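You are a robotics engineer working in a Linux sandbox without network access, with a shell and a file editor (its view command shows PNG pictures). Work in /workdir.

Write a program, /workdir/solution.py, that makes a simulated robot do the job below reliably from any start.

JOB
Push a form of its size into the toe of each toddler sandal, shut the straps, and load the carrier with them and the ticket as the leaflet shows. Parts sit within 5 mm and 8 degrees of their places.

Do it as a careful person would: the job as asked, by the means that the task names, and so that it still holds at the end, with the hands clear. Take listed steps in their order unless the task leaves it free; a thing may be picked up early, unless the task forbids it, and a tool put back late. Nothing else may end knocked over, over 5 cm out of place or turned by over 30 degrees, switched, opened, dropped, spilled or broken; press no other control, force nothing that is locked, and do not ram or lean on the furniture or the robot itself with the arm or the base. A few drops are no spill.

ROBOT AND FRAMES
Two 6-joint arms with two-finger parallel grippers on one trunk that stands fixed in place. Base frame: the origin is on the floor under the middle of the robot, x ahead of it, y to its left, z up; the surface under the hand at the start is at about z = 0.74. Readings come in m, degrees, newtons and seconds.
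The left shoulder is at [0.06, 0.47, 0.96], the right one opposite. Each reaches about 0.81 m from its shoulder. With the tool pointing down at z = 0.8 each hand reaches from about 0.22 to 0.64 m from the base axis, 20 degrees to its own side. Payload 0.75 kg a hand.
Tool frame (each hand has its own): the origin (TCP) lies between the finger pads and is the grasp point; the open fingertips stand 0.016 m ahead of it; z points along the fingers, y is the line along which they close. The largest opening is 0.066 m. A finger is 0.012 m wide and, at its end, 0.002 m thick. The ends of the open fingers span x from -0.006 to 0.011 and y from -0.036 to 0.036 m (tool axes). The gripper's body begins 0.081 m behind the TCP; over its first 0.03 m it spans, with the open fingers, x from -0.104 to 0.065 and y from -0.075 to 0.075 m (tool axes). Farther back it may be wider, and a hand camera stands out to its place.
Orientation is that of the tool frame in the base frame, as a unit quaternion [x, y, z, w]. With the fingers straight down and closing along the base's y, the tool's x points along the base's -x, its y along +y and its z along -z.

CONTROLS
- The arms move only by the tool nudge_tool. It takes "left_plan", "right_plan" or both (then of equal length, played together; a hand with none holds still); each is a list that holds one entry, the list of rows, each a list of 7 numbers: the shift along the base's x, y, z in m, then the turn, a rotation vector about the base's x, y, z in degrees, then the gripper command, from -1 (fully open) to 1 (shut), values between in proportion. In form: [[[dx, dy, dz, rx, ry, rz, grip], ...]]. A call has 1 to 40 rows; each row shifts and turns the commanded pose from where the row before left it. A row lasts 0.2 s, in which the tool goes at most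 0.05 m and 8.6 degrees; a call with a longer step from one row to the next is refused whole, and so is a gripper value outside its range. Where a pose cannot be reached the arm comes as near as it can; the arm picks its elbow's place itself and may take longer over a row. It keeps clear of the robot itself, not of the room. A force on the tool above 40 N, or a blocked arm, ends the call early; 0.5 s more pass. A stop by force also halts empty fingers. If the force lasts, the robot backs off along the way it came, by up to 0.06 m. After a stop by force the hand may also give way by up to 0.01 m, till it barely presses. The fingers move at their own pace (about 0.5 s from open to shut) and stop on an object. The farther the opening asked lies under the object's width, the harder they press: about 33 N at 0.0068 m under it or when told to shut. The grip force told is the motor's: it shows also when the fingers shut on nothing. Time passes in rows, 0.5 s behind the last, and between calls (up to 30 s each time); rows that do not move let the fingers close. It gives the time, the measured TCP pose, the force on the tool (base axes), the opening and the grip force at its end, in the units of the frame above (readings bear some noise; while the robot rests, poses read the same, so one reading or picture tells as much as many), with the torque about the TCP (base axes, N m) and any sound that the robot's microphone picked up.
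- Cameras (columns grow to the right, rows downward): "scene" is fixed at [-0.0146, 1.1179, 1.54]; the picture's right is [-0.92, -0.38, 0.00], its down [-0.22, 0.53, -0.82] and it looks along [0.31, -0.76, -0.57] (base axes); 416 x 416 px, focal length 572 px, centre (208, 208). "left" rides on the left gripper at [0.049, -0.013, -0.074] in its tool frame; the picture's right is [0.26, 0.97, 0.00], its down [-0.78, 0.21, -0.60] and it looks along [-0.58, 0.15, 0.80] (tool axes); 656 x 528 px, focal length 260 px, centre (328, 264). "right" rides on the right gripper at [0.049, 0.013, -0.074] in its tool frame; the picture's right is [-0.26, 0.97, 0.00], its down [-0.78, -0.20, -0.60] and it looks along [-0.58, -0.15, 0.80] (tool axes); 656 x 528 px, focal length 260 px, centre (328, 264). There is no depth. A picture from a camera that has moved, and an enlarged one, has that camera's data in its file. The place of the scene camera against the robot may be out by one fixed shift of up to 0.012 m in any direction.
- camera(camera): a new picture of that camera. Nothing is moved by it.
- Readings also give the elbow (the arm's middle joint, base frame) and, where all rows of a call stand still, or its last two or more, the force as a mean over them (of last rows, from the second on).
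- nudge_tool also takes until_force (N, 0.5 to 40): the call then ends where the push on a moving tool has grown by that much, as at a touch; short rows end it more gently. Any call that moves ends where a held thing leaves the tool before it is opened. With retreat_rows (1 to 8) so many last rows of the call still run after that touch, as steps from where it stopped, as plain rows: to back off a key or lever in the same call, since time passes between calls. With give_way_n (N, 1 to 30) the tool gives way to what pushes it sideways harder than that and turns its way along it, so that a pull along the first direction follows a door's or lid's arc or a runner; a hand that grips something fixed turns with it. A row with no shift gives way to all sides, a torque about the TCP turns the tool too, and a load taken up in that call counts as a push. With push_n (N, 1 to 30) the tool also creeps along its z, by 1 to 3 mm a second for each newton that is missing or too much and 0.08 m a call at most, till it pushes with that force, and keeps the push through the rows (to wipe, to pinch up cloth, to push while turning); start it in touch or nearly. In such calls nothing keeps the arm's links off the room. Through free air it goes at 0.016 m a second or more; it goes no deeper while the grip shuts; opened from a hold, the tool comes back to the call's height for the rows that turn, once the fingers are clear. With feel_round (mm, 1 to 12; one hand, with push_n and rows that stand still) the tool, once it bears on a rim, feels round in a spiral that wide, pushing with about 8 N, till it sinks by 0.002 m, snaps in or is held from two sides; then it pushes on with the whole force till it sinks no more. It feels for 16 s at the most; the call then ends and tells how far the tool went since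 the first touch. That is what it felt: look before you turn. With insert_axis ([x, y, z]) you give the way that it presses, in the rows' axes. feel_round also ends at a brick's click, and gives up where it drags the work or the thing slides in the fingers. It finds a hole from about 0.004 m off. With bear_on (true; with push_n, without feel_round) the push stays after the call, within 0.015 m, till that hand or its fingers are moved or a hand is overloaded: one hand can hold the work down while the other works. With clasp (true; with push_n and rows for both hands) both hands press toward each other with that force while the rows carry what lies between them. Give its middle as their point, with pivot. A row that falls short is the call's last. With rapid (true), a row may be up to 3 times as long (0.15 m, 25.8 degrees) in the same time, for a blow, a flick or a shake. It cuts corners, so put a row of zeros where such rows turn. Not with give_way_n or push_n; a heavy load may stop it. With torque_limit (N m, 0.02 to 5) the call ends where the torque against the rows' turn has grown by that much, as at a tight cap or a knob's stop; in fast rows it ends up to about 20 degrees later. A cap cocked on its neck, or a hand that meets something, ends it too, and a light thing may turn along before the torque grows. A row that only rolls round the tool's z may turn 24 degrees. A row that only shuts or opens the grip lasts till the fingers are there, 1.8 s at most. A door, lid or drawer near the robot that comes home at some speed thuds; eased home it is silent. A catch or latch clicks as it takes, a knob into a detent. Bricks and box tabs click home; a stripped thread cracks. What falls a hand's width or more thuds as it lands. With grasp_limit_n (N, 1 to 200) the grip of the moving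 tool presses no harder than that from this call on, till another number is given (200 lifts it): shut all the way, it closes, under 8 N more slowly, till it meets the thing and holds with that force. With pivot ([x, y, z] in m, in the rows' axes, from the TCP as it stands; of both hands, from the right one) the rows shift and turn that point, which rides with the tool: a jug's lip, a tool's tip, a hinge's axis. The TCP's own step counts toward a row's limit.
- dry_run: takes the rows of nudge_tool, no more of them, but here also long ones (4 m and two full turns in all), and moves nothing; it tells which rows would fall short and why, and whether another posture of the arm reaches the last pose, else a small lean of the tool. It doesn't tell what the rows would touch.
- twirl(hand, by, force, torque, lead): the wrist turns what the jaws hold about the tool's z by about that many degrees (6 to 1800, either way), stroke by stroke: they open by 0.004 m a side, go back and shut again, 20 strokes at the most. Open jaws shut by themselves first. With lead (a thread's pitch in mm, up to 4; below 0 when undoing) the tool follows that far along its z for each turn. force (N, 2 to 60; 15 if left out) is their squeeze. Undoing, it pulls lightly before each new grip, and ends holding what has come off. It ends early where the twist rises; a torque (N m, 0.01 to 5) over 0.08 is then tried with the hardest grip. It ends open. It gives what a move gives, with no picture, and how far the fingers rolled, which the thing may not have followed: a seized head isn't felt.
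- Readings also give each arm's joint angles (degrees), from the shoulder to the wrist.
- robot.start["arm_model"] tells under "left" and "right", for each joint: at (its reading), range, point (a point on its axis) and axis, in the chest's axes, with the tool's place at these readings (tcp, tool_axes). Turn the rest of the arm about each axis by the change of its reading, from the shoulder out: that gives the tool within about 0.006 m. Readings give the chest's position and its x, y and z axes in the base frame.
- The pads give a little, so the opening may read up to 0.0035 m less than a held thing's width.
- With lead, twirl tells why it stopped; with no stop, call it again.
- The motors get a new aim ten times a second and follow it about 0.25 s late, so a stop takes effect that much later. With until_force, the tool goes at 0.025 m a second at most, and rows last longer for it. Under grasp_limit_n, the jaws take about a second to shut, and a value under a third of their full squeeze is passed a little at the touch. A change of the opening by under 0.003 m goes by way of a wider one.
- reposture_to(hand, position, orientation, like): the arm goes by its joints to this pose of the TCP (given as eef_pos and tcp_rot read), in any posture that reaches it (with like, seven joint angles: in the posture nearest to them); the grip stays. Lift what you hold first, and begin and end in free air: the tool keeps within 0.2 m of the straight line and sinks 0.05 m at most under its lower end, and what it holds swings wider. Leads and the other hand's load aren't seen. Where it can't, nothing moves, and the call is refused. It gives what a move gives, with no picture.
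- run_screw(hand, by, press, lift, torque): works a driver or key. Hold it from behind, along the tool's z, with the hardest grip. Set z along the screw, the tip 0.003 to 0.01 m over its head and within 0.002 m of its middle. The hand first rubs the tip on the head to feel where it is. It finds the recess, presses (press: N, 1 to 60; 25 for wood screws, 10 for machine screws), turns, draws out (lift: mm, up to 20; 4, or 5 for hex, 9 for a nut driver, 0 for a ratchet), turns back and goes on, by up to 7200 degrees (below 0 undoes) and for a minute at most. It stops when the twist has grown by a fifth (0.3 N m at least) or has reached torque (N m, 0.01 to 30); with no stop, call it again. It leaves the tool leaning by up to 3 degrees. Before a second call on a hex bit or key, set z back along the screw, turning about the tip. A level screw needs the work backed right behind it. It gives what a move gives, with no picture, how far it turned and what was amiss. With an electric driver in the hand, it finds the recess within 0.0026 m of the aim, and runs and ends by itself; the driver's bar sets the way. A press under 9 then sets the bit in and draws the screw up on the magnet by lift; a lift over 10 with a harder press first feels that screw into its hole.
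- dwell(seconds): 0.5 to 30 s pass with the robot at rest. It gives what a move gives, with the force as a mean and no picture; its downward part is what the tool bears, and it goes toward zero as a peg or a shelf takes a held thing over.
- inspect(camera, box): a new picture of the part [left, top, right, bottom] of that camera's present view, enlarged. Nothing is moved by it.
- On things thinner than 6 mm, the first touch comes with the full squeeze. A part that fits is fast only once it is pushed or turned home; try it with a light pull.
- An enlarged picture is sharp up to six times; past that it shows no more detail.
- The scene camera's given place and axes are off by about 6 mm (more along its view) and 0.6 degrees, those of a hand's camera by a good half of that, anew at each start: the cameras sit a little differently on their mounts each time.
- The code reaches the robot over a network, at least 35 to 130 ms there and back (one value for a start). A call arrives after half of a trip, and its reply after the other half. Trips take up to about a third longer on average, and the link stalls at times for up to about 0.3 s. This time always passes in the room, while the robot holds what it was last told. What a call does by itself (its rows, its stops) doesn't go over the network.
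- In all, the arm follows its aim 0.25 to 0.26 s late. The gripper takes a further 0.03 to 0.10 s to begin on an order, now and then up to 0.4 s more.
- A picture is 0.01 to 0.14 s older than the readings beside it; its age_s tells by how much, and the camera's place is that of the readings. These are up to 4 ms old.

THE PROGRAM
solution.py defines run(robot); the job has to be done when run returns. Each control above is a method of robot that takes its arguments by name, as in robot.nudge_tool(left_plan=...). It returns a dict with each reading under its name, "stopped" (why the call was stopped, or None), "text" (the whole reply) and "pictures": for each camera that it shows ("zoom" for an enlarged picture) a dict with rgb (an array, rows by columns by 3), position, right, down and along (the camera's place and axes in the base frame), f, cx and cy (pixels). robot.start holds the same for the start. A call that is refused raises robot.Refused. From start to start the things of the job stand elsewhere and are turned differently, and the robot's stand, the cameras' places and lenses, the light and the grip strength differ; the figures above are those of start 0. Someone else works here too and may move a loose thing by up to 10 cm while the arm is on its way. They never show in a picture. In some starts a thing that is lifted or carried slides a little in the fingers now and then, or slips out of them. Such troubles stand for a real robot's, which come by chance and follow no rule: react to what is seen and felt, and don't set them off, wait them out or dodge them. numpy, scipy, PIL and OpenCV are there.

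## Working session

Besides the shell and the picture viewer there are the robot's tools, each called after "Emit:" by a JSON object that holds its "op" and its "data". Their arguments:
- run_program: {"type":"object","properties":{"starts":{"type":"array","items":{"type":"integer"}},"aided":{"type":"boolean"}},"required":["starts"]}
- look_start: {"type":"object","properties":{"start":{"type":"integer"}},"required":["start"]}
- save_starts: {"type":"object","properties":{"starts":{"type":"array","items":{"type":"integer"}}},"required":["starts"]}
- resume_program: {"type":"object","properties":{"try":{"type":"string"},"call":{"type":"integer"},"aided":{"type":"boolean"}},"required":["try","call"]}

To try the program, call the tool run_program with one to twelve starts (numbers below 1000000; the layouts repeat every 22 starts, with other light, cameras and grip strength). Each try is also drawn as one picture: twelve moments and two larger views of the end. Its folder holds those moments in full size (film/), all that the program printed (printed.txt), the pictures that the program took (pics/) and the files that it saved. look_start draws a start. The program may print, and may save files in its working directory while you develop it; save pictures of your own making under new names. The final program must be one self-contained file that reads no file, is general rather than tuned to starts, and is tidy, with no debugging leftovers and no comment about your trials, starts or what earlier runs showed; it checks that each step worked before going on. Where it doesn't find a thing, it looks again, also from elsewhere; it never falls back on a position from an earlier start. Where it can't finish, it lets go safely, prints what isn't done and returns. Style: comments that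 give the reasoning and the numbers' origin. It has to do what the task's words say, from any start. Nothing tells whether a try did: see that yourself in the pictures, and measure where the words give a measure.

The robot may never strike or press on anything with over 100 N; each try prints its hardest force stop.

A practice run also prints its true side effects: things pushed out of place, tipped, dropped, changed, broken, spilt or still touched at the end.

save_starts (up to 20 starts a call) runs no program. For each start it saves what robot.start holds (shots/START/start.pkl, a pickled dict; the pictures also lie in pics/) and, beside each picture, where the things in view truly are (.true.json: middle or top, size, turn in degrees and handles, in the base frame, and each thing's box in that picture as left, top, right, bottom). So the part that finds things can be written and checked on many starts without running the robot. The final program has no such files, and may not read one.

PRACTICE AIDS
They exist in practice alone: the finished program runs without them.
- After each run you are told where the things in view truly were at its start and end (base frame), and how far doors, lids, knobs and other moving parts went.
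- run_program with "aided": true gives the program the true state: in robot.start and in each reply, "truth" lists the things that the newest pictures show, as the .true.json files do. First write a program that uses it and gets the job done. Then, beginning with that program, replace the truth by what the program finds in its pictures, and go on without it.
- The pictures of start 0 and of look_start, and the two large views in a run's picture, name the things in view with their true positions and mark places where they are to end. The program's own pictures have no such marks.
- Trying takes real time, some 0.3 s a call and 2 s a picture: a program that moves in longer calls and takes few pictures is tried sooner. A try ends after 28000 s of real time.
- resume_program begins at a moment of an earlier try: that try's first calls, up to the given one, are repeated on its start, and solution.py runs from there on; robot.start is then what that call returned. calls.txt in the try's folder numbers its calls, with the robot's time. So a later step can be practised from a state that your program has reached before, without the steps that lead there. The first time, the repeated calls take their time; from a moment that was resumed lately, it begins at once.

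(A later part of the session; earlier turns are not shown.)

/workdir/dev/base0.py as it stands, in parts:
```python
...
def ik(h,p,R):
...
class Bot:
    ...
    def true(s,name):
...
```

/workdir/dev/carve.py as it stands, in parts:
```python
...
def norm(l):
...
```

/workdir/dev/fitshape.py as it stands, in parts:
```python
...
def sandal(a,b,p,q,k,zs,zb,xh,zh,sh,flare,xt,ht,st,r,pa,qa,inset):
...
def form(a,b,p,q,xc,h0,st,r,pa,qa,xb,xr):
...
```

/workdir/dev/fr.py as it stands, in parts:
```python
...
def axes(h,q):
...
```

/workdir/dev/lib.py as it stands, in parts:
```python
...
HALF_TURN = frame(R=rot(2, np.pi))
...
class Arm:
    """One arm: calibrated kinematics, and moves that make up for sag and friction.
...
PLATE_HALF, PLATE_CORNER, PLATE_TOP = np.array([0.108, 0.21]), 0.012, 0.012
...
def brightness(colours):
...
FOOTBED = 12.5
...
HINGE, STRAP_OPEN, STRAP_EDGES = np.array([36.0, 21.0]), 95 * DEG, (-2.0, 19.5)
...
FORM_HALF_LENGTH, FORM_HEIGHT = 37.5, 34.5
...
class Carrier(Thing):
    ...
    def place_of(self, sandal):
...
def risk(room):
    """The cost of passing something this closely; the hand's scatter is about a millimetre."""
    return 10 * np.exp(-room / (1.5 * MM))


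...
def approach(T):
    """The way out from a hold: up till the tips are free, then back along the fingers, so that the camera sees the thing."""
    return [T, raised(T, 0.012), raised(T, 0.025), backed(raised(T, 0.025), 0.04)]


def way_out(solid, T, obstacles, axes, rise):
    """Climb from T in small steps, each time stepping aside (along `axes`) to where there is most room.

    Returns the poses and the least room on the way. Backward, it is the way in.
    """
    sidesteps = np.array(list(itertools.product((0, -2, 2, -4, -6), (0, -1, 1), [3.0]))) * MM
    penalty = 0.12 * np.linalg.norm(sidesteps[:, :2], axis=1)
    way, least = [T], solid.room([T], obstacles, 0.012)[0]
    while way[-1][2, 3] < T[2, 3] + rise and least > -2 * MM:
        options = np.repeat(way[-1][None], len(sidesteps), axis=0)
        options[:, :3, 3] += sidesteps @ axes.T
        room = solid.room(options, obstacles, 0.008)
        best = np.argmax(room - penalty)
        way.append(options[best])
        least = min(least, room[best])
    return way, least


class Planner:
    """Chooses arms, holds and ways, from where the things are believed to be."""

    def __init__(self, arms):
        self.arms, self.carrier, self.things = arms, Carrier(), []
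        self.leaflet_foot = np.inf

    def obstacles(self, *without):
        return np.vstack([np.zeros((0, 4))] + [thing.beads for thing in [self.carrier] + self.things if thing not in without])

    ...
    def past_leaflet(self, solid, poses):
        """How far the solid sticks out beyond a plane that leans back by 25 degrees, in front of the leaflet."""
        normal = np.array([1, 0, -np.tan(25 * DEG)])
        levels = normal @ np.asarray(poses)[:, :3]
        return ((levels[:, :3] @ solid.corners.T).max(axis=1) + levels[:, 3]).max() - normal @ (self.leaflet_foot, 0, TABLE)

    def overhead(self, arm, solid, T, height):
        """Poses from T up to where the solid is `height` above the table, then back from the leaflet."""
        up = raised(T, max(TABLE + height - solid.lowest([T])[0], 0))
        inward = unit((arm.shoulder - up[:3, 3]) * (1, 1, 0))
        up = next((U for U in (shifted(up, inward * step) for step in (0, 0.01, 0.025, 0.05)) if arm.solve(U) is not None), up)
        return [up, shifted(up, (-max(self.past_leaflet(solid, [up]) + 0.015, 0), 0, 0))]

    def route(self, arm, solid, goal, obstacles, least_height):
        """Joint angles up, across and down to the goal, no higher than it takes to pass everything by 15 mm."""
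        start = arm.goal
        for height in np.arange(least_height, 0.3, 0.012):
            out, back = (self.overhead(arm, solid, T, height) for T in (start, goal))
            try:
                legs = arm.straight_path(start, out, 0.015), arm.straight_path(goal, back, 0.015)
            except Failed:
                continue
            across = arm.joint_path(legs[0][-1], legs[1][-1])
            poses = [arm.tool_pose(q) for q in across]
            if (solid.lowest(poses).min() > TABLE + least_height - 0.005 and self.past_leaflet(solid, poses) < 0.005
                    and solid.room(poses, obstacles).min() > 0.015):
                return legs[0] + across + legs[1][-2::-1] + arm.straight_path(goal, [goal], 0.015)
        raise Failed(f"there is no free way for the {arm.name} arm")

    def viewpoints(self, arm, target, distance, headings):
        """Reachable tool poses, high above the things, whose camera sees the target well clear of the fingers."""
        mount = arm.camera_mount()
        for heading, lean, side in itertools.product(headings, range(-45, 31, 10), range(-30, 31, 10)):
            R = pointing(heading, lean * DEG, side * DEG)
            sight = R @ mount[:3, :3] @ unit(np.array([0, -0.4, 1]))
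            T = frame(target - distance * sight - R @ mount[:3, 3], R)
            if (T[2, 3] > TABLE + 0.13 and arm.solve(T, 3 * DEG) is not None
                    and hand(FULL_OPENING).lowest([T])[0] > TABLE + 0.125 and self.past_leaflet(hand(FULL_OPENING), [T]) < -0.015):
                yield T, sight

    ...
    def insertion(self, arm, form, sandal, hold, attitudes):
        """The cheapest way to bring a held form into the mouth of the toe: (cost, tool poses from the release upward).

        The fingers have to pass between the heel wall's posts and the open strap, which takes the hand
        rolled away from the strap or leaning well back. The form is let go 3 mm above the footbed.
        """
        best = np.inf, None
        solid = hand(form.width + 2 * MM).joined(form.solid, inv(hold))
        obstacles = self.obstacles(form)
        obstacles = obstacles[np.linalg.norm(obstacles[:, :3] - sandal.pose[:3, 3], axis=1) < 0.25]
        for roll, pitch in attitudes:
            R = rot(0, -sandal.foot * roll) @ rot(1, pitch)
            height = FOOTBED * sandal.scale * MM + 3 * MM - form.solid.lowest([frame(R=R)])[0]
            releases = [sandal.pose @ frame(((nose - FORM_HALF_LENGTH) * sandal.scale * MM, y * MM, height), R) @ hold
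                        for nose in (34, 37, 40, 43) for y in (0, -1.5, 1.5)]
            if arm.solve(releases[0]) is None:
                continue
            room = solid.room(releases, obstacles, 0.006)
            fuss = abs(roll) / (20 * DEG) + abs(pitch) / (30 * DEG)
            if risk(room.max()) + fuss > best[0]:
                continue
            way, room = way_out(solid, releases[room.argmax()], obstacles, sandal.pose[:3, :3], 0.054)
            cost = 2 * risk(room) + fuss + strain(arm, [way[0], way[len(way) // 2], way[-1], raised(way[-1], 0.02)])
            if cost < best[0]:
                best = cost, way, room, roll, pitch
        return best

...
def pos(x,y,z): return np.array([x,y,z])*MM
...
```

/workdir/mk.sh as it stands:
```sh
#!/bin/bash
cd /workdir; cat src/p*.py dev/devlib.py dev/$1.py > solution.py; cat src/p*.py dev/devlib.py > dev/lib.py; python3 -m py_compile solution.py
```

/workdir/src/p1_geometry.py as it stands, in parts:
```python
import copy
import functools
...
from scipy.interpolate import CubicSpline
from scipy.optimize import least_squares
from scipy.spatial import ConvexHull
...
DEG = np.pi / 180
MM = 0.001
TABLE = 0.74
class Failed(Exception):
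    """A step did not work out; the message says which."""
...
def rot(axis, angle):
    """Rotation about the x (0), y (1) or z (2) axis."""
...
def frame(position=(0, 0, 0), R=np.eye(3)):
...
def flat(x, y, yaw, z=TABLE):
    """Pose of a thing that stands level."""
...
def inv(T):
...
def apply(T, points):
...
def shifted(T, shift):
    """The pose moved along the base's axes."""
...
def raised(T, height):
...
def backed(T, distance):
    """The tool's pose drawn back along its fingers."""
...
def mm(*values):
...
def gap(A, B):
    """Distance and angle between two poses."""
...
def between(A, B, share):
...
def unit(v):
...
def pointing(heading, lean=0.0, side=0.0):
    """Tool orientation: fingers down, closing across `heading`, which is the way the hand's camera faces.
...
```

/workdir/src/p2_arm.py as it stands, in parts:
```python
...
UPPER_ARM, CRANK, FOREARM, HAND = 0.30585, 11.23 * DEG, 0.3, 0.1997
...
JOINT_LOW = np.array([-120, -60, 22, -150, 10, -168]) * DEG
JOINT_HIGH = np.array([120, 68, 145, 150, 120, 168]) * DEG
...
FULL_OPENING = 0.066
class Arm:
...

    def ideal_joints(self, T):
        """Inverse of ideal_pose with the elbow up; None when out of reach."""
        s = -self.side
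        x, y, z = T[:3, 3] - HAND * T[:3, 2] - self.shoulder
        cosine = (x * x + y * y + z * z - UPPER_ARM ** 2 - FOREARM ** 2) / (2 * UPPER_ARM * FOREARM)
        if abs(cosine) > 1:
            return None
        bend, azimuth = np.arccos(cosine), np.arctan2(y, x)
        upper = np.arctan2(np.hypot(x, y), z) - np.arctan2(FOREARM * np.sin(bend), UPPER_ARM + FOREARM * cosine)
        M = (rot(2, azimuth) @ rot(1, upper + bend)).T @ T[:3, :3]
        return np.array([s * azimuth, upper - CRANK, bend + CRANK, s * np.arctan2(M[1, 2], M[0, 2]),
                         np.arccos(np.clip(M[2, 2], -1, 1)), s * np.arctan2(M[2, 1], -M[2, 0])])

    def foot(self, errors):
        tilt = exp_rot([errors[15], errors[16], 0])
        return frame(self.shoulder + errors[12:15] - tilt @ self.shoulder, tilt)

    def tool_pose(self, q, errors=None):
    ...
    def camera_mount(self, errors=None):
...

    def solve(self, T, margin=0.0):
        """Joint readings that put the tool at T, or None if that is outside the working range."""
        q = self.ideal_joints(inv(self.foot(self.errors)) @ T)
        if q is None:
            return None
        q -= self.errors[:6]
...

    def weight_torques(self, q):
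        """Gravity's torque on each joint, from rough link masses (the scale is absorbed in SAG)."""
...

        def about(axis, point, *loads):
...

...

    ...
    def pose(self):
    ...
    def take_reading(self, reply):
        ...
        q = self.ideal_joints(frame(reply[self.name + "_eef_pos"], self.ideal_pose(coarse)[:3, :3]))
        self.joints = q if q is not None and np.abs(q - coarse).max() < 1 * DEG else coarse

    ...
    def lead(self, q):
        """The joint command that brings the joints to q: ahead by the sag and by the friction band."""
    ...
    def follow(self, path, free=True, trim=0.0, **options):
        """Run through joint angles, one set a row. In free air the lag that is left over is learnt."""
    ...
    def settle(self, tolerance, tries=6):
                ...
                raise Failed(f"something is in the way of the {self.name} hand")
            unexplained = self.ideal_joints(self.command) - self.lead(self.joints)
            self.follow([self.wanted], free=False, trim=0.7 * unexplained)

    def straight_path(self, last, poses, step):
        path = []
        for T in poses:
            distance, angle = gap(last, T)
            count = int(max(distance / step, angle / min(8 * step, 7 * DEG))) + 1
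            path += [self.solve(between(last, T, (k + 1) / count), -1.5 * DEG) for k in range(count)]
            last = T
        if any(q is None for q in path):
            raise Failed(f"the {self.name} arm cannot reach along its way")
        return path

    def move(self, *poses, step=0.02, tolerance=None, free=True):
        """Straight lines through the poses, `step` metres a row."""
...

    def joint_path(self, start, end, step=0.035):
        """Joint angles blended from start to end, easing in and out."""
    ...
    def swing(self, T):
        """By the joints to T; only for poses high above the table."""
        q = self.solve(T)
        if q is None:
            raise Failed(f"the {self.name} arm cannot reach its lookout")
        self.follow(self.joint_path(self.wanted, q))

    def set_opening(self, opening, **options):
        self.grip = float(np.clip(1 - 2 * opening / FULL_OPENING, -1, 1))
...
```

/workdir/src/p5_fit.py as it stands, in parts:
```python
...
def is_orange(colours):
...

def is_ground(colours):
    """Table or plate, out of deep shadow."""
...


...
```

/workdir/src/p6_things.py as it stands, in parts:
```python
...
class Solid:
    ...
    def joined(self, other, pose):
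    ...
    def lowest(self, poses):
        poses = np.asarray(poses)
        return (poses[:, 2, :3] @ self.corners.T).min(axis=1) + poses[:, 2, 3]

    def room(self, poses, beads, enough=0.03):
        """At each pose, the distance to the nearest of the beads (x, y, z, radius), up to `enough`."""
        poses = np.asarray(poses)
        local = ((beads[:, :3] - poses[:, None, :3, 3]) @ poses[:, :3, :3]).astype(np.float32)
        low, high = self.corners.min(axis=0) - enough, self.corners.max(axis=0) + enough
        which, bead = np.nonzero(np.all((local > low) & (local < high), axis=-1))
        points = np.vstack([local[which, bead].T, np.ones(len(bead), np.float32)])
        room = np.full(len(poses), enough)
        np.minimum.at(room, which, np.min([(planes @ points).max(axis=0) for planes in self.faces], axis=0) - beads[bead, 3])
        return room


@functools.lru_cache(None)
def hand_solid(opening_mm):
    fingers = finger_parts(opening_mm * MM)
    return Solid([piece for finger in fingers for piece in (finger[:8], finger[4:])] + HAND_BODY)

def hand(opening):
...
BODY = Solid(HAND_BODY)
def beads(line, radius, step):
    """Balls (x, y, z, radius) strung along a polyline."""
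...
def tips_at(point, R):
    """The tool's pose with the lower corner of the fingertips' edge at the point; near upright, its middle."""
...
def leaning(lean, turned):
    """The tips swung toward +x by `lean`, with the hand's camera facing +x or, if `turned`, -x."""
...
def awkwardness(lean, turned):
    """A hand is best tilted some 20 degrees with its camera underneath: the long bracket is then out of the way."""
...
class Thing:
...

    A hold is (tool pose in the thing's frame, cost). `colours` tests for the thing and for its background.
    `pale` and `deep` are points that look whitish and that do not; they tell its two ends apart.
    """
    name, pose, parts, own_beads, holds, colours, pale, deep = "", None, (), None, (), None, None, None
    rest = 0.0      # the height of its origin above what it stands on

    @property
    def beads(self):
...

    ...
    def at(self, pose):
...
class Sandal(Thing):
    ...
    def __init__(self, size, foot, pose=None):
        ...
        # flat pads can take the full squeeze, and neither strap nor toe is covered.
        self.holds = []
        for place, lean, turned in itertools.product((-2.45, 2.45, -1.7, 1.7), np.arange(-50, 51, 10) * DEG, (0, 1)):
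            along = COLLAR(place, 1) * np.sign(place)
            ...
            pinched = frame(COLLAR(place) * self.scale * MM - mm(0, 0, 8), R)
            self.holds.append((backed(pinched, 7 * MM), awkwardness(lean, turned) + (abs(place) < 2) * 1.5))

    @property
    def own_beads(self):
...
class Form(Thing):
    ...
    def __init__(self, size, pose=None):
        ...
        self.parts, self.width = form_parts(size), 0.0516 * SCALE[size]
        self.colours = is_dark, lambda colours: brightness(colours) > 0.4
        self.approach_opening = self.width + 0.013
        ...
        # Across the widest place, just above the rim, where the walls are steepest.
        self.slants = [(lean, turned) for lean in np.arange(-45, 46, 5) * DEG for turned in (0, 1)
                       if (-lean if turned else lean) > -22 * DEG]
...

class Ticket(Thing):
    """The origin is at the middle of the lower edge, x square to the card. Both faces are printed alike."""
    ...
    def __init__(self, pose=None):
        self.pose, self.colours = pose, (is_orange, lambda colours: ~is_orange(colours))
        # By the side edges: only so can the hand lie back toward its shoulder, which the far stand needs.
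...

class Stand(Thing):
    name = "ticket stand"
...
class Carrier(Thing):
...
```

View /workdir/tmp/m.png

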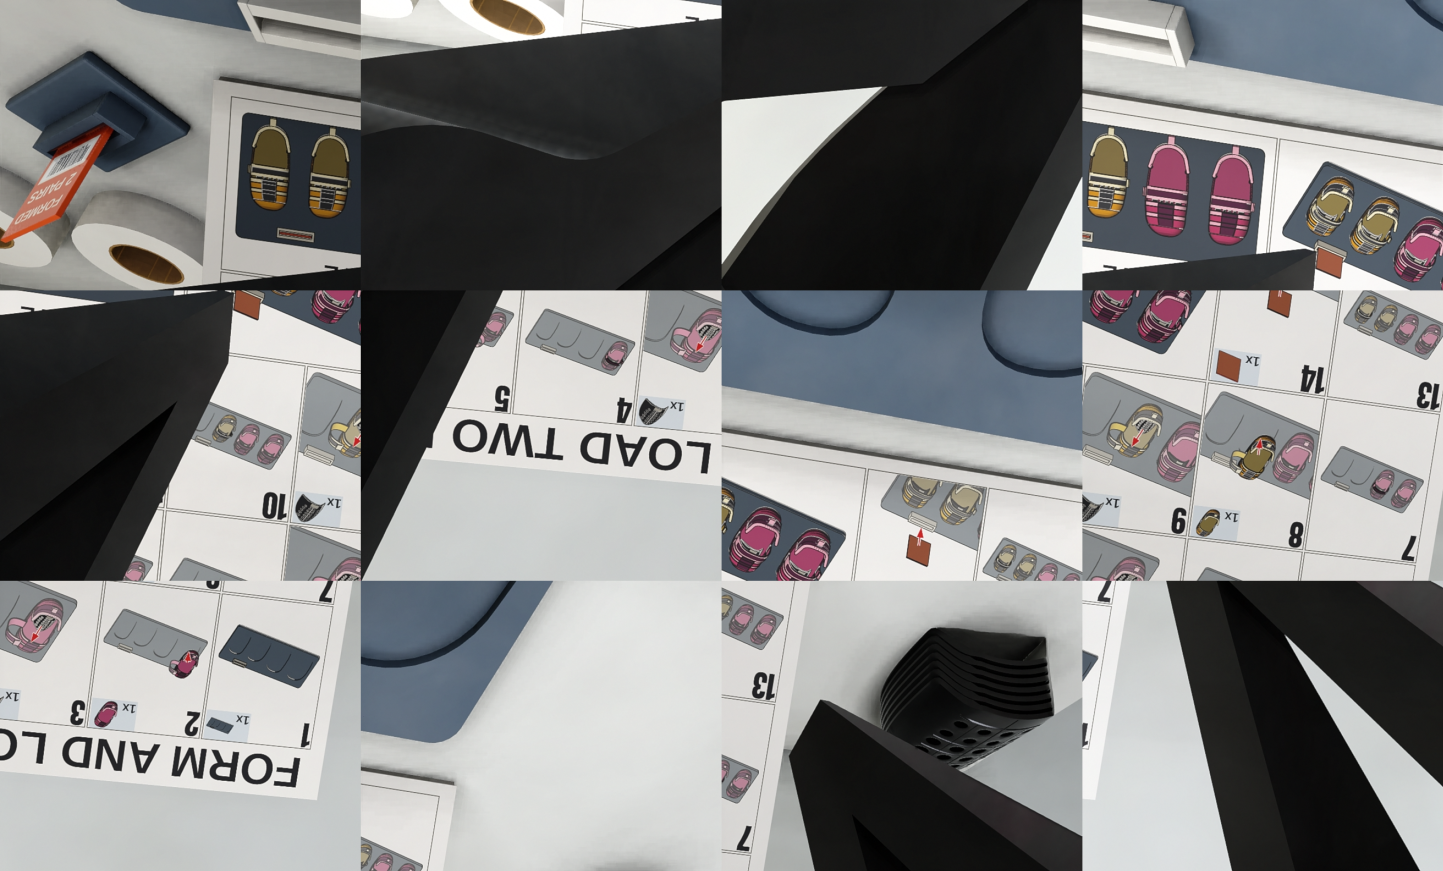

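```bash
cd /workdir; cp -r src tmp/src_v1; python3 - <<'EOF'
import re
p='src/p2_arm.py'; s=open(p).read()
old=s[s.index('    def ideal_joints(self, T):'):s.index('    def foot(self, errors):')]
new='''    def ideal_joints(self, T):
        """Inverse of ideal_pose with the elbow up, for a pose or an array of them; NaN when out of reach."""
        s = -self.side
        x, y, z = np.moveaxis(T[..., :3, 3] - HAND * T[..., :3, 2] - self.shoulder, -1, 0)
        cosine = (x * x + y * y + z * z - UPPER_ARM ** 2 - FOREARM ** 2) / (2 * UPPER_ARM * FOREARM)
        bend, azimuth = np.arccos(np.where(np.abs(cosine) <= 1, cosine, np.nan)), np.arctan2(y, x)
        upper = np.arctan2(np.hypot(x, y), z) - np.arctan2(FOREARM * np.sin(bend), UPPER_ARM + FOREARM * cosine)
        ca, sa, cp, sp = np.cos(azimuth), np.sin(azimuth), np.cos(upper + bend), np.sin(upper + bend)
        forearm = np.array([[ca * cp, sa * cp, -sp], [-sa, ca, 0 * ca], [ca * sp, sa * sp, cp]])
        M = np.einsum("ij...,...jk->ik...", forearm, T[..., :3, :3])
        return np.stack([s * azimuth, upper - CRANK, bend + CRANK, s * np.arctan2(M[1, 2], M[0, 2]),
                         np.arccos(np.clip(M[2, 2], -1, 1)), s * np.arctan2(M[2, 1], -M[2, 0])], axis=-1)

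'''
s=s.replace(old,new)
old=s[s.index('    def solve(self, T, margin=0.0):'):s.index('    def weight_torques')]
new='''    def solve(self, poses):
        """Joint readings that put the tool at the poses."""
        return self.ideal_joints(inv(self.foot(self.errors)) @ poses) - self.errors[:6]

    def margin(self, poses):
        """How far the joints are inside their working range at the poses; negative outside it."""
        q = self.solve(poses)
        return np.nan_to_num(np.minimum(q - JOINT_LOW, JOINT_HIGH - q).min(axis=-1), nan=-1.0)

'''
s=s.replace(old,new)
s=s.replace("self.joints = q if q is not None and np.abs(q - coarse).max() < 1 * DEG else coarse","self.joints = q if np.abs(q - coarse).max() < 1 * DEG else coarse")
old=s[s.index('    def straight_path('):s.index('    def move(self')]
new='''    def straight_path(self, last, poses, step):
        rows = []
        for T in poses:
            distance, angle = gap(last, T)
            count = int(max(distance / step, angle / min(8 * step, 7 * DEG))) + 1
            rows += [between(last, T, (k + 1) / count) for k in range(count)]
            last = T
        if self.margin(rows).min() < -2 * DEG:
            raise Failed(f"the {self.name} arm cannot reach along its way")
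        return list(self.solve(rows))

'''
s=s.replace(old,new)
old=s[s.index('        q = self.solve(T)\n        if q is None:\n            raise Failed(f"the {self.name} arm cannot reach its lookout")'):s.index('    def set_opening')]
new='''        if self.margin(T) < 0:
            raise Failed(f"the {self.name} arm cannot reach its lookout")
        self.follow(self.joint_path(self.wanted, self.solve(T)))

'''
s=s.replace(old,new)
s=s.replace('''            unexplained = self.ideal_joints(self.command) - self.lead(self.joints)
''','''            unexplained = np.nan_to_num(self.ideal_joints(self.command) - self.lead(self.joints))
''')
open(p,'w').write(s)

p='src/p5_fit.py'; s=open(p).read()
s=s.replace('''def is_ground(colours):''','''def is_not_dark(colours):
    return brightness(colours) > 0.4


def is_not_orange(colours):
    return ~is_orange(colours)


def is_ground(colours):''')
open(p,'w').write(s)

p='src/p6_things.py'; s=open(p).read()
s=s.replace('''        poses = np.asarray(poses)
        return (poses[:, 2, :3] @ self.corners.T).min(axis=1) + poses[:, 2, 3]
''','''        poses = np.asarray(poses)
        return (poses[..., 2, :3] @ self.corners.T).min(axis=-1) + poses[..., 2, 3]
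''')
old=s[s.index('    def room(self, poses, beads'):s.index('@functools.lru_cache(None)')]
new='''    def room(self, poses, beads, enough=0.03):
        """At each pose, the distance to the nearest of the beads (x, y, z, radius), up to `enough`."""
        shape, poses = np.shape(poses)[:-2], np.reshape(poses, (-1, 4, 4))
        room = np.full(len(poses), enough)
        low, high = self.corners.min(axis=0) - enough, self.corners.max(axis=0) + enough
        for first in range(0, len(poses), 50):
            some = poses[first:first + 50]
            local = ((beads[:, :3] - some[:, None, :3, 3]) @ some[:, :3, :3]).astype(np.float32)
            which, bead = np.nonzero(np.all((local > low) & (local < high), axis=-1))
            points = np.vstack([local[which, bead].T, np.ones(len(bead), np.float32)])
            distances = np.min([(planes @ points).max(axis=0) for planes in self.faces], axis=0)
            np.minimum.at(room, first + which, distances - beads[bead, 3])
        return room.reshape(shape)


'''
s=s.replace(old,new)
s=s.replace('''    A hold is (tool pose in the thing's frame, cost). `colours` tests for the thing and for its background.
''','''    A hold is a tool pose in the thing's frame. `colours` tests for the thing and for its background.
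''')
s=s.replace('''    name, pose, parts, own_beads, holds, colours, pale, deep = "", None, (), None, (), None, None, None
    rest = 0.0      # the height of its origin above what it stands on
''','''    name, pose, parts, own_beads, colours, pale, deep = "", None, (), None, None, None, None
    holds, hold_costs = None, None
    rest = 0.0      # the height of its origin above what it stands on

    def offer(self, holds):
        """Of these (hold, cost), keep those in which the hand's body is well off the table."""
        self.holds, self.hold_costs = map(np.array, zip(*(entry for entry in holds if BODY.lowest(entry[0]) > 8 * MM)))
''')
s=s.replace('''        self.holds = []
        for place, lean''','''        holds = []
        for place, lean''')
s=s.replace('''            self.holds.append((backed(pinched, 7 * MM), awkwardness(lean, turned) + (abs(place) < 2) * 1.5))
''','''            holds.append((backed(pinched, 7 * MM), awkwardness(lean, turned) + (abs(place) < 2) * 1.5))
        self.offer(holds)
''')
s=s.replace("self.colours = is_dark, lambda colours: brightness(colours) > 0.4","self.colours = is_dark, is_not_dark")
old=s[s.index('        self.slants = ['):s.index('class Ticket')]
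new='''        self.offer((tips_at(mm(-4 * self.scale, 0, 2), leaning(lean, turned)), awkwardness(lean, turned))
                   for lean in np.arange(-45, 46, 5) * DEG for turned in (0, 1) if awkwardness(lean, turned) < 1.05)


'''
s=s.replace(old,new)
old=s[s.index('        self.pose, self.colours = pose, (is_orange'):s.index('class Stand')]
new='''        self.pose, self.colours = pose, (is_orange, is_not_orange)
        # By the side edges: only so can the hand lie back toward its shoulder, which the far stand needs.
        self.offer((frame(mm(0, 0, 62), pointing((face + skew) * DEG, lean * DEG)), abs(skew) / 10 + abs(lean - 40) / 40)
                   for face in (0, 180) for skew in range(-20, 21, 5) for lean in range(0, 71, 10))


'''
s=s.replace(old,new)
open(p,'w').write(s)
EOF
cat > src/p7_plan.py <<'EOF'


# ---------------------------------------------------------------- planning

# Choices are made by cost: 1 is about a 20 degree tilt of the hand, a joint at the end of its range, or 3.5 mm of room.
STOP_COST = 3           # of putting a thing down on the way, to take it up anew
CLEAR_HEIGHT = 0.125    # above the table: over the open straps, which are the tallest things
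PUSH_OPENING = 0.014    # the two fingertips then bear on either side of the form's lip and keep it straight
FORM_HOME = 39.9        # how far (mm, size 24) the form's middle is ahead of the sandal's when it is home
FORM_ATTITUDES = [(roll * DEG, pitch * DEG) for roll in (16, 9, 0, -7, 22) for pitch in (9, 18, 0)]


def risk(room):
    """The cost of passing something this closely; the hand's scatter is about a millimetre."""
    return 10 * np.exp(-np.maximum(room, -0.01) / (1.5 * MM))


def strain(arm, ways):
    """For each row of poses, a cost for coming near the ends of the working range; infinite beyond them."""
    margin = arm.margin(ways).min(axis=-1)
    return np.where(margin > 0.5 * DEG, np.exp(-margin / (4 * DEG)), np.inf)


def approach(T):
    """The way out from a hold: up till the tips are free, then back along the fingers, so that the camera sees the thing."""
    return np.stack([T, raised(T, 0.012), raised(T, 0.025), backed(raised(T, 0.025), 0.04)], axis=-3)


def way_out(solid, T, obstacles, axes, rise):
    """Climb from T in small steps, each time stepping aside (along `axes`) to where there is most room.

    Returns the poses and the least room on the way. Backward, it is the way in.
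    """
    sidesteps = np.array(list(itertools.product((0, -2, 2, -4, -6), (0, -1, 1), [3.0]))) * MM
    penalty = 0.12 * np.linalg.norm(sidesteps[:, :2], axis=1)
    way, least = [T], solid.room(T, obstacles, 0.012)
    while way[-1][2, 3] < T[2, 3] + rise and least > -2 * MM:
        options = np.repeat(way[-1][None], len(sidesteps), axis=0)
        options[:, :3, 3] += sidesteps @ axes.T
        room = solid.room(options, obstacles, 0.008)
        best = np.argmax(room - penalty)
        way.append(options[best])
        least = min(least, room[best])
    return way, least


def first_touch(solid, T, direction, beads):
    """The pose at which the solid first touches the beads, coming along the direction through T."""
    line = np.array([shifted(T, step * np.asarray(direction)) for step in np.arange(-0.03, 0.02, 0.5 * MM)])
    return line[np.argmin(np.maximum(solid.room(line, beads, 0.003), 0))]


def slants(headings, leans, sides):
    """Hand orientations (from angles in degrees) with their costs."""
    return [(pointing(heading * DEG, lean * DEG, side * DEG), abs(lean - 10) / 50 + abs(side) / 40)
            for heading, lean, side in itertools.product(headings, leans, sides)]


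class Planner:
    """Chooses arms, holds and ways, from where the things are believed to be."""

    def __init__(self, arms):
        self.arms, self.carrier, self.stand, self.ticket = arms, Carrier(), Stand(), Ticket()
        self.sandals = [Sandal(*key) for key in Carrier.pockets]
        self.forms = [Form(sandal.size) for sandal in self.sandals]
        self.load = []                  # what rides on the carrier
        self.leaflet_foot = np.inf
        self.floor = None               # edges (a, b, c) of a part of the table that is known to be there

    @property
    def things(self):
        return [thing for thing in [self.carrier, self.stand, self.ticket, *self.sandals, *self.forms] if thing.pose is not None]

    def obstacles(self, *without, near=None):
        found = np.vstack([np.zeros((0, 4))] + [thing.beads for thing in self.things if thing not in without])
        return found if near is None else found[np.linalg.norm(found[:, :3] - near[:3, 3], axis=1) < 0.3]

    def move_carrier(self, pose):
        motion = pose @ inv(self.carrier.pose)
        for thing in [self.carrier] + self.load:
            thing.pose = motion @ thing.pose

    @contextlib.contextmanager
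    def supposing(self):
        """Try out changes to the things, and undo them afterward."""
        before, load = [(thing, dict(vars(thing))) for thing in self.things], list(self.load)
        try:
            yield
        finally:
            self.load = load
            for thing, state in before:
                thing.__dict__ = state

    # -- getting about

    def past_leaflet(self, solid, poses):
        """How far the solid sticks out beyond a plane that leans back by 25 degrees, in front of the leaflet."""
        normal = np.array([1, 0, -np.tan(25 * DEG)])
        levels = normal @ np.asarray(poses)[..., :3, :]
        return (levels[..., :3] @ solid.corners.T).max(axis=-1) + levels[..., 3] - normal @ (self.leaflet_foot, 0, TABLE)

    def overhead(self, arm, solid, T, height):
        """Poses from T up to where the solid is `height` above the table, then back from the leaflet."""
        up = raised(T, max(TABLE + height - solid.lowest(T), 0))
        inward = unit((arm.shoulder - up[:3, 3]) * (1, 1, 0))
        up = next((U for U in (shifted(up, inward * step) for step in (0, 0.01, 0.025, 0.05)) if arm.margin(U) > 0), up)
        return [up, shifted(up, (-max(self.past_leaflet(solid, up) + 0.015, 0), 0, 0))]

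    def route(self, arm, solid, goal, obstacles, least_height):
        """Joint angles up, across and down to the goal, no higher than it takes to pass everything by 20 mm."""
        start = arm.goal
        for height in np.arange(least_height, 0.3, 0.012):
            out, back = (self.overhead(arm, solid, T, height) for T in (start, goal))
            try:
                legs = arm.straight_path(start, out, 0.015), arm.straight_path(goal, [goal] + back, 0.015)
            except Failed:
                continue
            across = arm.joint_path(legs[0][-1], legs[1][-1])
            poses = [arm.tool_pose(q) for q in across]
            if (solid.lowest(poses).min() > TABLE + least_height - 0.005 and self.past_leaflet(solid, poses).max() < 0.005
                    and solid.room(poses, obstacles).min() > 0.02):
                return legs[0] + across + legs[1][-2::-1]
        raise Failed(f"there is no free way for the {arm.name} arm")

    def viewpoints(self, arm, target, distance, headings=range(-180, 180, 15)):
        """Reachable tool poses, high above the things, whose camera sees the target well clear of the fingers.

        Returns the poses and the lines of sight.
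        """
        mount, solid = arm.camera_mount(), hand(FULL_OPENING)
        turns = np.array([R for R, _ in slants(headings, range(-45, 31, 10), range(-30, 31, 10))])
        sights = turns @ mount[:3, :3] @ unit(np.array([0, -0.4, 1]))
        poses = np.array([frame(target - distance * sight - R @ mount[:3, 3], R) for R, sight in zip(turns, sights)])
        usable = ((arm.margin(poses) > 3 * DEG) & (solid.lowest(poses) > TABLE + CLEAR_HEIGHT)
                  & (self.past_leaflet(solid, poses) < -0.015))
        return poses[usable], sights[usable]

    # -- carrying things

    def reach_costs(self, thing, poses):
        """The cost of each arm (second last axis) and hold (last axis) with the thing at the poses, were it alone."""
        holds = poses[..., None, :, :] @ thing.holds
        ways = np.stack([holds, raised(holds, 0.07), approach(holds)[..., -1, :, :]], axis=-3)
        return np.stack([strain(arm, ways) for arm in self.arms], axis=-2) + thing.hold_costs / 2

    def accesses(self, thing, pose, wanted=True):
        """For each arm and hold, the cost of taking the thing up from this pose or putting it down there."""
        costs = np.where(wanted, self.reach_costs(thing, pose), np.inf)
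        usable = np.isfinite(costs).any(axis=0)
        obstacles = np.vstack([self.obstacles(thing, near=pose), thing.at(pose).beads])
        room = hand(thing.approach_opening).room(approach(pose @ thing.holds[usable]), obstacles, 0.012).min(axis=1, initial=1)
        costs[:, usable] += np.where(room > 1.5 * MM, risk(room), np.inf)
        return costs

    def stops(self, thing):
        """Free places to put a thing down on the way, and the room round them."""
        centred = frame(-thing.middle * (1, 1, 0))
        poses = np.array([flat(x, y, yaw * DEG) for x in np.arange(0.24, 0.7, 0.03) for y in np.arange(-0.54, 0.55, 0.03)
                          for yaw in range(0, 360, 30)]) @ centred
        feet = (poses[:, :2, :3] @ thing.parts[0].T).transpose(0, 2, 1) + poses[:, None, :2, 3]
        on_plate = np.abs(apply(inv(self.carrier.pose), poses[:, :3, 3])[:, :2]) < PLATE_HALF + 0.02
        poses = poses[np.all(feet @ self.floor[:, :2].T + self.floor[:, 2] < 0.01, axis=(1, 2))
                      & (feet[..., 0].max(axis=1) < self.leaflet_foot - 0.02) & ~on_plate.all(axis=1)]
        room = thing.solid.room(poses, self.obstacles(thing)[::3], 0.04)
        if isinstance(thing, Sandal):
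            # A sandal also stands level across an empty pocket, and there both arms can reach it.
            across = np.array([self.carrier.pose @ flat(x, pocket[1, 3], yaw * DEG, PLATE_TOP) @ centred
                               for pocket in list(Carrier.pockets.values())[1:3] for x in (-0.05, -0.025, 0)
                               for yaw in (-110, -90, -70, 70, 90, 110)])
            poses, room = np.r_[poses, across], np.r_[room, thing.solid.room(across, self.obstacles(thing), 0.04)]
        return poses[room > 0.012], room[room > 0.012]

    def transfer(self, thing, goals):
        """How to bring the thing to its use, given what each arm and hold costs there.

        Returns the cost, the arm and the hold to take it with, and where to put it down on the way (or None).
        """
        picks = self.accesses(thing, thing.pose)
        cost, choice, stop = (picks + goals).min(), picks + goals, None
        if cost > picks.min() + goals.min() + STOP_COST:
            stops, room = self.stops(thing)
            extra = STOP_COST + np.linalg.norm(stops[:, :3, 3] - thing.pose[:3, 3], axis=1) + (0.04 - room) / 0.03
            there = self.reach_costs(thing, stops)
            least = (picks + there).min(axis=(1, 2)) + (there + goals).min(axis=(1, 2)) + extra
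            for k in np.argsort(least)[:200]:
                if least[k] > cost - 0.2:
                    break
                there = self.accesses(thing, stops[k], np.isfinite(picks) | np.isfinite(goals))
                total = (picks + there).min() + (there + goals).min() + extra[k]
                if total < cost:
                    cost, choice, stop = total, picks + there, stops[k]
        arm, index = np.unravel_index(choice.argmin(), choice.shape)
        return cost, self.arms[arm], thing.holds[index], stop

    def insertion(self, arm, form, sandal, hold, limit=15):
        """The cheapest way to bring a held form into the mouth of the toe: (cost, tool poses from the release upward).

        The fingers have to pass between the heel wall's posts and the open strap, which takes the hand
        rolled away from the strap or leaning well back. The form is let go 3 mm above the footbed.
        """
        best = limit, None
        solid = hand(form.width + 2 * MM).joined(form.solid, inv(hold))
        obstacles = self.obstacles(form, near=sandal.pose)
        for roll, pitch in FORM_ATTITUDES:
            R = rot(0, -sandal.foot * roll) @ rot(1, pitch)
            height = FOOTBED * sandal.scale * MM + 3 * MM - form.solid.lowest(frame(R=R))
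            releases = np.array([sandal.pose @ frame(((nose - FORM_HALF_LENGTH) * sandal.scale * MM, y * MM, height), R) @ hold
                                 for nose in (34, 37, 40, 43) for y in (0, -1.5, 1.5)])
            if arm.margin(releases[0]) < 0 or BODY.lowest(releases[0]) < TABLE + PLATE_TOP + 5 * MM:
                continue
            room = solid.room(releases, obstacles, 0.006)
            fuss = abs(roll) / (20 * DEG) + abs(pitch) / (30 * DEG)
            if 2 * risk(room.max()) + fuss > best[0]:
                continue
            way, room = way_out(solid, releases[room.argmax()], obstacles, sandal.pose[:3, :3], 0.054)
            cost = 2 * risk(room) + fuss + strain(arm, way[::3] + [raised(way[-1], 0.02)])
            if cost < best[0]:
                best = cost, way
        return best if best[1] else (np.inf, None)

    def insertions(self, form, sandal):
        """For each arm and hold, the cost of the insertion that it allows; those far above the best are left out."""
        costs = np.full((len(self.arms), len(form.holds)), np.inf)
        for index, k in itertools.product(np.argsort(form.hold_costs), range(len(self.arms))):
            limit = min(costs.min() + STOP_COST + 1, 15)
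            costs[k, index] = self.insertion(self.arms[k], form, sandal, form.holds[index], limit)[0]
        return costs

    # -- strokes with the fingertips

    def stroke(self, pose, tips, orientations, opening, obstacles):
        """The cheapest arm and orientation to lead the fingertips along points of the frame `pose`: (cost, arm, poses)."""
        offsets = np.array([frame(point) for point in tips])
        ways = pose @ offsets @ np.array([tips_at(np.zeros(3), R) for R, _ in orientations])[:, None]
        ends = np.concatenate([ways, raised(ways[:, [0, -1]], 0.05)], axis=1)
        costs = np.array([strain(arm, ends) for arm in self.arms]) + [cost for _, cost in orientations]
        costs[:, BODY.lowest(ways).min(axis=1) < TABLE + PLATE_TOP + 5 * MM] = np.inf
        best = np.inf, None, None
        for index in np.argsort(costs.min(axis=0))[:80]:
            if costs[:, index].min() >= best[0]:
                break
            cost = costs[:, index].min() + risk(hand(opening).room(ways[index], obstacles, 0.012).min())
            if cost < best[0]:
                best = cost, self.arms[costs[:, index].argmin()], ways[index]
        return best

    def form_stroke(self, sandal, form):
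        """Down behind the form, and ahead to about where its lip ends up; the tips are 8 mm under the lip's top."""
        lip = (inv(sandal.pose) @ form.pose)[0, 3] / sandal.scale / MM - FORM_HALF_LENGTH
        start = min(lip - 10, -10)
        tips = np.array([(start, 0, 75), (start, 0, 57), (start, 0, 48), (start, 0, 39), (-25, 0, 39), (-10, 0, 39), (4, 0, 39)])
        return self.stroke(sandal.pose, tips[(tips[:, 0] >= start)] * sandal.scale * MM,
                           slants((0, 180), range(-30, 46, 5), range(-30, 31, 10)), PUSH_OPENING, self.obstacles(form, near=sandal.pose))

    def strap_stroke(self, sandal):
        """Down outside the strap, then round its hinge with it, to just over its crown as it lies shut."""
        arc = [HINGE + radius * np.array([np.cos(angle * DEG), np.sin(angle * DEG)])
               for angle, radius in [(52, 68), (70, 66), (90, 65), (110, 64), (125, 64)]]
        outside = 96 + 0.8 * max(sandal.strap - STRAP_OPEN, 0) / DEG
        line = np.array([(outside, 110), (outside, 74), *arc, (-6, 68)])
        tips = np.c_[np.full(len(line), np.mean(STRAP_EDGES)), line * (-sandal.foot, 1)] * sandal.scale * MM
        obstacles = np.vstack([self.obstacles(sandal, near=sandal.pose), sandal.beads[:len(sandal.body_beads)]])
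        return self.stroke(sandal.pose, tips, slants(range(0, 360, 30), range(-20, 51, 10), range(-30, 31, 10)), 0, obstacles)

    def carrier_stroke(self, shift):
        """Push the carrier along its length with both open fingers, which keep it from turning."""
        end = -np.sign(shift)
        swept = [self.carrier.pose @ frame((0, share * shift, 0)) for share in (0.5, 1)]
        others = self.obstacles(self.carrier, *self.load)
        if min(thing.solid.room(swept @ inv(self.carrier.pose) @ thing.pose, others).min() for thing in [self.carrier] + self.load) < 0.008:
            return np.inf, None, None
        edge = PLATE_HALF[1] * end
        tips = [(0, edge + end * 0.02, z) for z in (0.1, 0.07, 0.04, 0.02, 0.005)] + [(0, edge + end * 0.012, 0.005)]
        return self.stroke(self.carrier.pose, tips, slants((-90, 90), range(-30, 46, 5), [0]), FULL_OPENING,
                           self.obstacles(self.carrier))
EOF
sed -i 's/^import copy/import contextlib\nimport copy/; s/from scipy.optimize import least_squares/from scipy.optimize import least_squares, linear_sum_assignment/' src/p1_geometry.py
cat dev/fr4.py | head -30; cat dev/fr.py | head -32
```

```text
from fr3 import *
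class Rb: pass
def mkarm(name,st=8):
    r=Rb(); r.start=pickle.load(open(f'/workdir/shots/{st%22}/start.pkl','rb')); return Arm(r,name)
def jac(A,q):
    T=A.ideal_pose(q); J=np.zeros((6,6))
    for j in range(6):
        e=np.zeros(6); e[j]=1e-5; U=A.ideal_pose(q+e); J[:3,j]=(U[:3,3]-T[:3,3])/1e-5; J[3:,j]=log_rot(U[:3,:3]@T[:3,:3].T)/1e-5
    return J
if __name__=='__main__':
  P=[]
  for run,st in ('016_start8',8),('016_start1',1):
    D=load(run)['D']
    for arm in 'left','right':
        A=mkarm(arm,st); E=[d for d in D if d['arm']==arm]
        lag=np.array([d['cmd'][-1]-d['q'] for d in E])/DEG; dq=np.array([d['q']-d['q0'] for d in E])/DEG; ld=np.array([d['load'] for d in E])
        tau=np.array([jac(A,d['q']).T@np.r_[d['F'],d['M']] for d in E])
        err=np.array([np.r_[(A.ideal_pose(d['q'])[:3,3]-A.ideal_pose(d['wanted'])[:3,3])*1e3,log_rot(A.ideal_pose(d['q'])[:3,:3]@A.ideal_pose(d['wanted'])[:3,:3].T)/DEG] for d in E])
        if arm=='left':
          for j in range(6):
            up=dq[:,j]>.15; dn=dq[:,j]<-.15; st_=~up&~dn
            P.append((f'{run} {arm} j{j} tau vs lag',[(lag[m,j],tau[m,j],c) for m,c in((up,(0,0,255)),(dn,(255,0,0)),(st_,(150,150,150)))]))
          for j in range(6): P.append((f'err {j}',[(np.arange(len(err)),err[:,j],(0,0,0))]))
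        print(err.std(0),[round(np.corrcoef(err[1:,j],err[:-1,j])[0,1],2) for j in range(6)])
  plot(P)
import sys; sys.path.insert(0,'/workdir/dev')
from base0 import *
from scipy.optimize import least_squares
np.set_printoptions(precision=2,suppress=True,linewidth=160,floatmode='fixed')
def axes(h,q):
    s=SG[h]; A=rz(s*q[0]); e=SH[h]+A@ry(q[1]+BEND)[:,2]*UP
    F=A@ry(q[1]+q[2]); w=e+F[:,2]*FORE; G=F@rz(s*q[3]); R=G@ry(q[4])@rz(s*q[5])
    return [SH[h],SH[h],e,w,w,w],[np.array([0,0,s]),A[:,1],A[:,1],s*F[:,2],G[:,1],s*R[:,2]],e,w,R
def grav(h,q,mh=0.9,ch=(-.01,0,.09)):
    P,A,e,w,R=axes(h,q)
    ms=[(1,.8,SH[h]+(e-SH[h])*.7),(2,.75,e+(w-e)*.6),(5,mh,w+R@ch)]
    return np.array([sum(np.dot(A[j],np.cross(c-P[j],[0,0,-9.81*m])) for k,m,c in ms if k>=j) for j in range(6)])
if __name__=='__main__':
  for run in ('007_start8','007_start1'):
    o=pickle.load(open(f'runs/{run}/fr.pkl','rb'))
    st=pickle.load(open(f'shots/{run.split("start")[1]}/start.pkl','rb'))
    for h in SH:
        S=[r for r in o if r['h']==h and r['kind']!='dwell']
        T=np.array([grav(h,r['q']) for r in S]); PC=[fk(h,r['qc']) for r in S]
        def sim(x):
            out=[];q=None
            for r,t,(p,R) in zip(S,T,PC):
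                qc=ik(h,p+x[:3]*1e-3,R@Rot.from_rotvec(x[3:6]*D).as_matrix())/D
                b=x[12:18]+x[18:24]*abs(t); c=qc+x[6:12]*t
                q=r['q']/D if r['kind']=='big' else np.clip(q,c-b,c+b)
                out.append(q-r['q']/D); q=r['q']/D
            return np.array(out)
        x0=np.r_[np.zeros(12),np.ones(6)*.1,np.zeros(6)]
        r=least_squares(lambda x:np.r_[sim(x).ravel(),(x-x0)*.05],x0); x=r.x
        print(run,h,'start rot',rv(Rot.from_quat(st[h+'_tcp_rot']).as_matrix().T@ry(np.pi))/D,'\n off',x[:6],'sag',x[6:12],'\n b0',x[12:18],'b1',x[18:24],'\n rms',sim(x).std(0),'tmean',abs(T).mean(0))
```

```bash
cd /workdir; cat >> src/p7_plan.py <<'EOF'

    # -- where the carrier should stand

    def pocket_cost(self, sandal):
        """The cost of all that is to be done in this sandal's pocket."""
        with self.supposing():
            sandal.pose = self.carrier.place_of(sandal)
            form = Form(sandal.size, sandal.pose @ frame(mm(0, 0, FOOTBED * sandal.scale)))
            return (self.accesses(sandal, sandal.pose).min() + self.insertions(form, sandal).min()
                    + self.form_stroke(sandal, form)[0] + self.strap_stroke(sandal)[0])

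    def ticket_plan(self):
        """The cost, the arm, the hold and the ticket's pose in the holder; it may face either way."""
        picks = self.accesses(self.ticket, self.ticket.pose)
        places = [self.carrier.pose @ Carrier.slot @ turn for turn in (np.eye(4), HALF_TURN)]
        costs = np.array([picks + self.accesses(self.ticket, place) for place in places])
        place, arm, index = np.unravel_index(costs.argmin(), costs.shape)
        return costs.min(), self.arms[arm], self.ticket.holds[index], inv(self.carrier.pose) @ places[place]

    def best_shift(self, cost_of, easy):
        """How far to push the carrier along, if the next stage is not easy where it stands.

        Between the arms, the far side of the table is at the very end of their reach.
        """
        best = cost_of(), 0
        for shift in np.outer((0.025, 0.05, 0.075, 0.1, 0.13), (1, -1)).ravel() if best[0] > easy else []:
            cost = 1 + 15 * abs(shift) + self.carrier_stroke(shift)[0]
            if cost + easy / 2 < best[0]:
                with self.supposing():
                    self.move_carrier(self.carrier.pose @ frame((0, shift, 0)))
                    best = min(best, (cost + cost_of(), shift))
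        return best[1]
EOF
cat > src/p8_tmp.py <<'EOF'
EOF
rm src/p8_tmp.py; ./mk.sh e11
cat > dev/pl1.py <<'EOF'
import sys; sys.path.insert(0,'/workdir/dev'); sys.path.insert(0,'/workdir')
from lib import *
import json,glob,time
class Rb: pass
def mkarm(name,st=8):
    r=Rb(); r.start=pickle.load(open(f'/workdir/shots/{st%22}/start.pkl','rb')); return Arm(r,name)
def layout(st):
    th={}
    for f in glob.glob(f'/workdir/shots/{st}/pics/*.true.json'):
        for t in json.load(open(f))['things']: th[(t['name'],tuple(t['centre']))]=t
    out={}
    for (n,_),t in sorted(th.items()):
        if 'yaw' not in t: continue
        T=flat(t['centre'][0],t['centre'][1],(t['yaw']+90)*DEG)
        if 'toddler sandal' in n and 'strap' not in n: T=T@frame(pos(7*(1 if 'pink' in n else .895),0,0))
        out.setdefault(n,[]).append(T)
    return out
def world(st):
    Y=layout(st); P=Planner([mkarm('left',st),mkarm('right',st)]); P.carrier.pose=Y['sandal carrier'][0]
    for s in P.sandals: s.pose=Y[f"{'pink' if s.size==24 else 'yellow'} {'left' if s.foot>0 else 'right'} toddler sandal"][0]
    for f,T in zip(P.forms,Y['large toe form']+Y['small toe form']): f.pose=T
    P.stand.pose=Y['lot ticket'][0]; P.ticket.pose=raised(P.stand.pose,.0075)
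    P.leaflet_foot=P.carrier.beads[:,0].max()+.015
    P.floor=ConvexHull(np.vstack([t.beads[:,:2] for t in [P.carrier]+P.sandals+P.forms])).equations
    return P
def carry(P,th,goals):
    out=''
    for _ in range(3):
        c,arm,hold,stop=P.transfer(th,goals); out+=' %s%.1f'%(arm.name[0],c)
        if stop is None: return out
        out+='>(%.2f %.2f%s)'%(stop[0,3],stop[1,3],'c'*int(stop[2,3]>.745)); th.pose=stop
    return out+'!!'
def shift(P,f,easy):
    d=P.best_shift(f,easy)
    if d: P.move_carrier(P.carrier.pose@frame((0,d,0)))
    return d
if __name__=='__main__':
  for st in map(int,sys.argv[1:]):
    P=world(st); tot=0; t=time.time()
    for s in P.sandals:
        c0=P.pocket_cost(s); d=shift(P,lambda:P.pocket_cost(s),7); tot+=d; line='%2d %s %4.1f'%(st,s.name[7:],c0)
        if d: line+=' SHIFT%d->%.1f'%(d*1e3,P.pocket_cost(s))
        line+=carry(P,s,P.accesses(s,P.carrier.place_of(s))); s.pose=P.carrier.place_of(s); P.load.append(s)
        F=[f for f in P.forms if f.size==s.size and f not in P.load]; G=P.insertions(F[0],s)
        f=min(F,key=lambda f:P.transfer(f,G)[0]); line+=' | ins%.1f'%G.min()+carry(P,f,G)
        f.pose=s.pose@frame(mm(0,0,FOOTBED*s.scale)); P.load.append(f); line+=' push%.1f'%P.form_stroke(s,f)[0]
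        f.pose=s.pose@frame(mm(FORM_HOME,0,FOOTBED)*s.scale); line+=' strap%.1f'%P.strap_stroke(s)[0]; s.strap=0
        print(line,flush=True)
    c0=P.ticket_plan()[0]; d=shift(P,lambda:P.ticket_plan()[0],4); tot+=d
    print('%2d ticket %.1f shift %d -> %.1f; total %d back %.1f  %.0fs'%(st,c0,d*1e3,P.ticket_plan()[0],tot*1e3,P.carrier_stroke(-tot)[0] if abs(tot)>.001 else 0,time.time()-t),flush=True)
EOF
export OMP_NUM_THREADS=1; cd dev; (timeout 550 python3 pl1.py 0 1 2 3 4 5 > ../tmp/a.txt 2>&1 &  timeout 550 python3 pl1.py 6 7 8 9 10 11 > ../tmp/b.txt 2>&1; wait); cat ../tmp/a.txt ../tmp/b.txt
```

```text
 0 24 L  4.1 r6.7>(0.50 0.03c) l1.7 | ins3.5 l3.6 push0.2 strap0.0
 0 24 R  3.5 l0.7 | ins2.9 l3.8 push0.3 strap0.1
 0 21 L  6.0 r5.7>(0.36 -0.03) l1.3 | ins3.5 l5.0 push1.1 strap0.7
 0 21 R  5.3 l4.8>(0.33 0.03) r0.7 | ins3.4 r3.6 push0.9 strap0.6
 0 ticket inf shift -100 -> 4.8; total -100 back 0.0  16s
 1 24 L  4.5 linf | ins3.5 l3.6 push0.3 strap0.4
 1 24 R  inf SHIFT75->3.8 l0.7 | ins3.1 r6.7>(0.39 -0.06) l3.5 push0.3 strap0.1
 1 21 L  7.3 r6.0>(0.36 -0.06) l2.1 | ins3.6 l3.8 push1.5 strap1.0
 1 21 R  6.2 l5.3>(0.36 0.09) r1.2 | ins3.6 r3.7 push1.2 strap0.8
 1 ticket inf shift -130 -> 1.1; total -55 back 0.2  25s
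 2 24 L  4.5 r7.0>(0.51 -0.01c) l2.8 | ins3.5 l3.6 push0.3 strap0.4
 2 24 R  4.5 l5.0>(0.33 0.12) r1.0 | ins2.8 r3.1 push0.8 strap0.5
 2 21 L  5.7 r0.7 | ins4.4 r5.8 push0.9 strap0.0
 2 21 R  4.5 l4.6>(0.33 0.09) r0.8 | ins3.4 l6.9>(0.33 -0.03) r3.6 push0.9 strap0.0
 2 ticket 0.5 shift 0 -> 0.5; total 0 back 0.0  19s
 3 24 L  4.8 r1.4 | ins3.5 r3.9 push0.4 strap0.2
 3 24 R 17.6 SHIFT-50->7.1 l2.0 | ins3.9 l4.2 push1.6 strap0.5
 3 21 L  9.2 r6.6>(0.33 0.12) l1.1 | ins7.5 l7.7 push1.1 strap0.0
 3 21 R  5.0 l1.0 | ins4.0 r8.0>(0.33 -0.03) l4.5 push0.8 strap0.0
 3 ticket inf shift 75 -> 2.0; total 24 back 0.1  31s
 4 24 L  4.5 linf | ins3.5 l3.8 push0.3 strap0.4
 4 24 R  inf SHIFT-130->4.7 l8.8>(0.42 0.00) r0.7 | ins2.8 r3.1 push0.7 strap0.9
 4 21 L  5.2 r0.7 | ins3.9 r4.1 push0.9 strap0.0
 4 21 R  4.5 l4.9>(0.36 -0.06) r0.4 | ins3.4 l6.9>(0.36 0.06) r3.6 push0.9 strap0.0
 4 ticket 4.2 shift 0 -> 4.2; total -130 back 0.0  25s
 5 24 L  4.5 linf | ins3.5 l3.7 push0.3 strap0.4
 5 24 R  inf SHIFT50->4.5 l4.9>(0.63 0.36) l0.7 | ins3.5 r7.1>(0.39 -0.06) l3.9 push0.4 strap0.3
 5 21 L  inf SHIFT-100->12.3 r0.8 | ins10.4 r10.8 push1.2 strap0.2
 5 21 R  4.7 l4.9>(0.36 -0.06) r0.4 | ins3.4 l6.9>(0.36 0.06) r3.6 push0.9 strap0.2
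 5 ticket 0.5 shift 0 -> 0.5; total -50 back 5.6  21s
Traceback (most recent call last):
  File "/workdir/dev/pl1.py", line 39, in <module>
    P=world(st); tot=0; t=time.time()
  File "/workdir/dev/pl1.py", line 24, in world
    P.floor=ConvexHull(np.vstack([t.beads[:,:2] for t in [P.carrier]+P.sandals+P.forms])).equations
                                  ^^^^^^^
  File "/workdir/dev/lib.py", line 895, in beads
    return np.c_[apply(self.pose, self.own_beads[:, :3]), self.own_beads[:, 3]]
                 ~~~~~^^^^^^^^^^^^^^^^^^^^^^^^^^^^^^^^^^
  File "/workdir/dev/lib.py", line 65, in apply
    return np.asarray(points) @ T[:3, :3].T + T[:3, 3]
                                ~^^^^^^^^
TypeError: 'NoneType' object is not subscriptable
```

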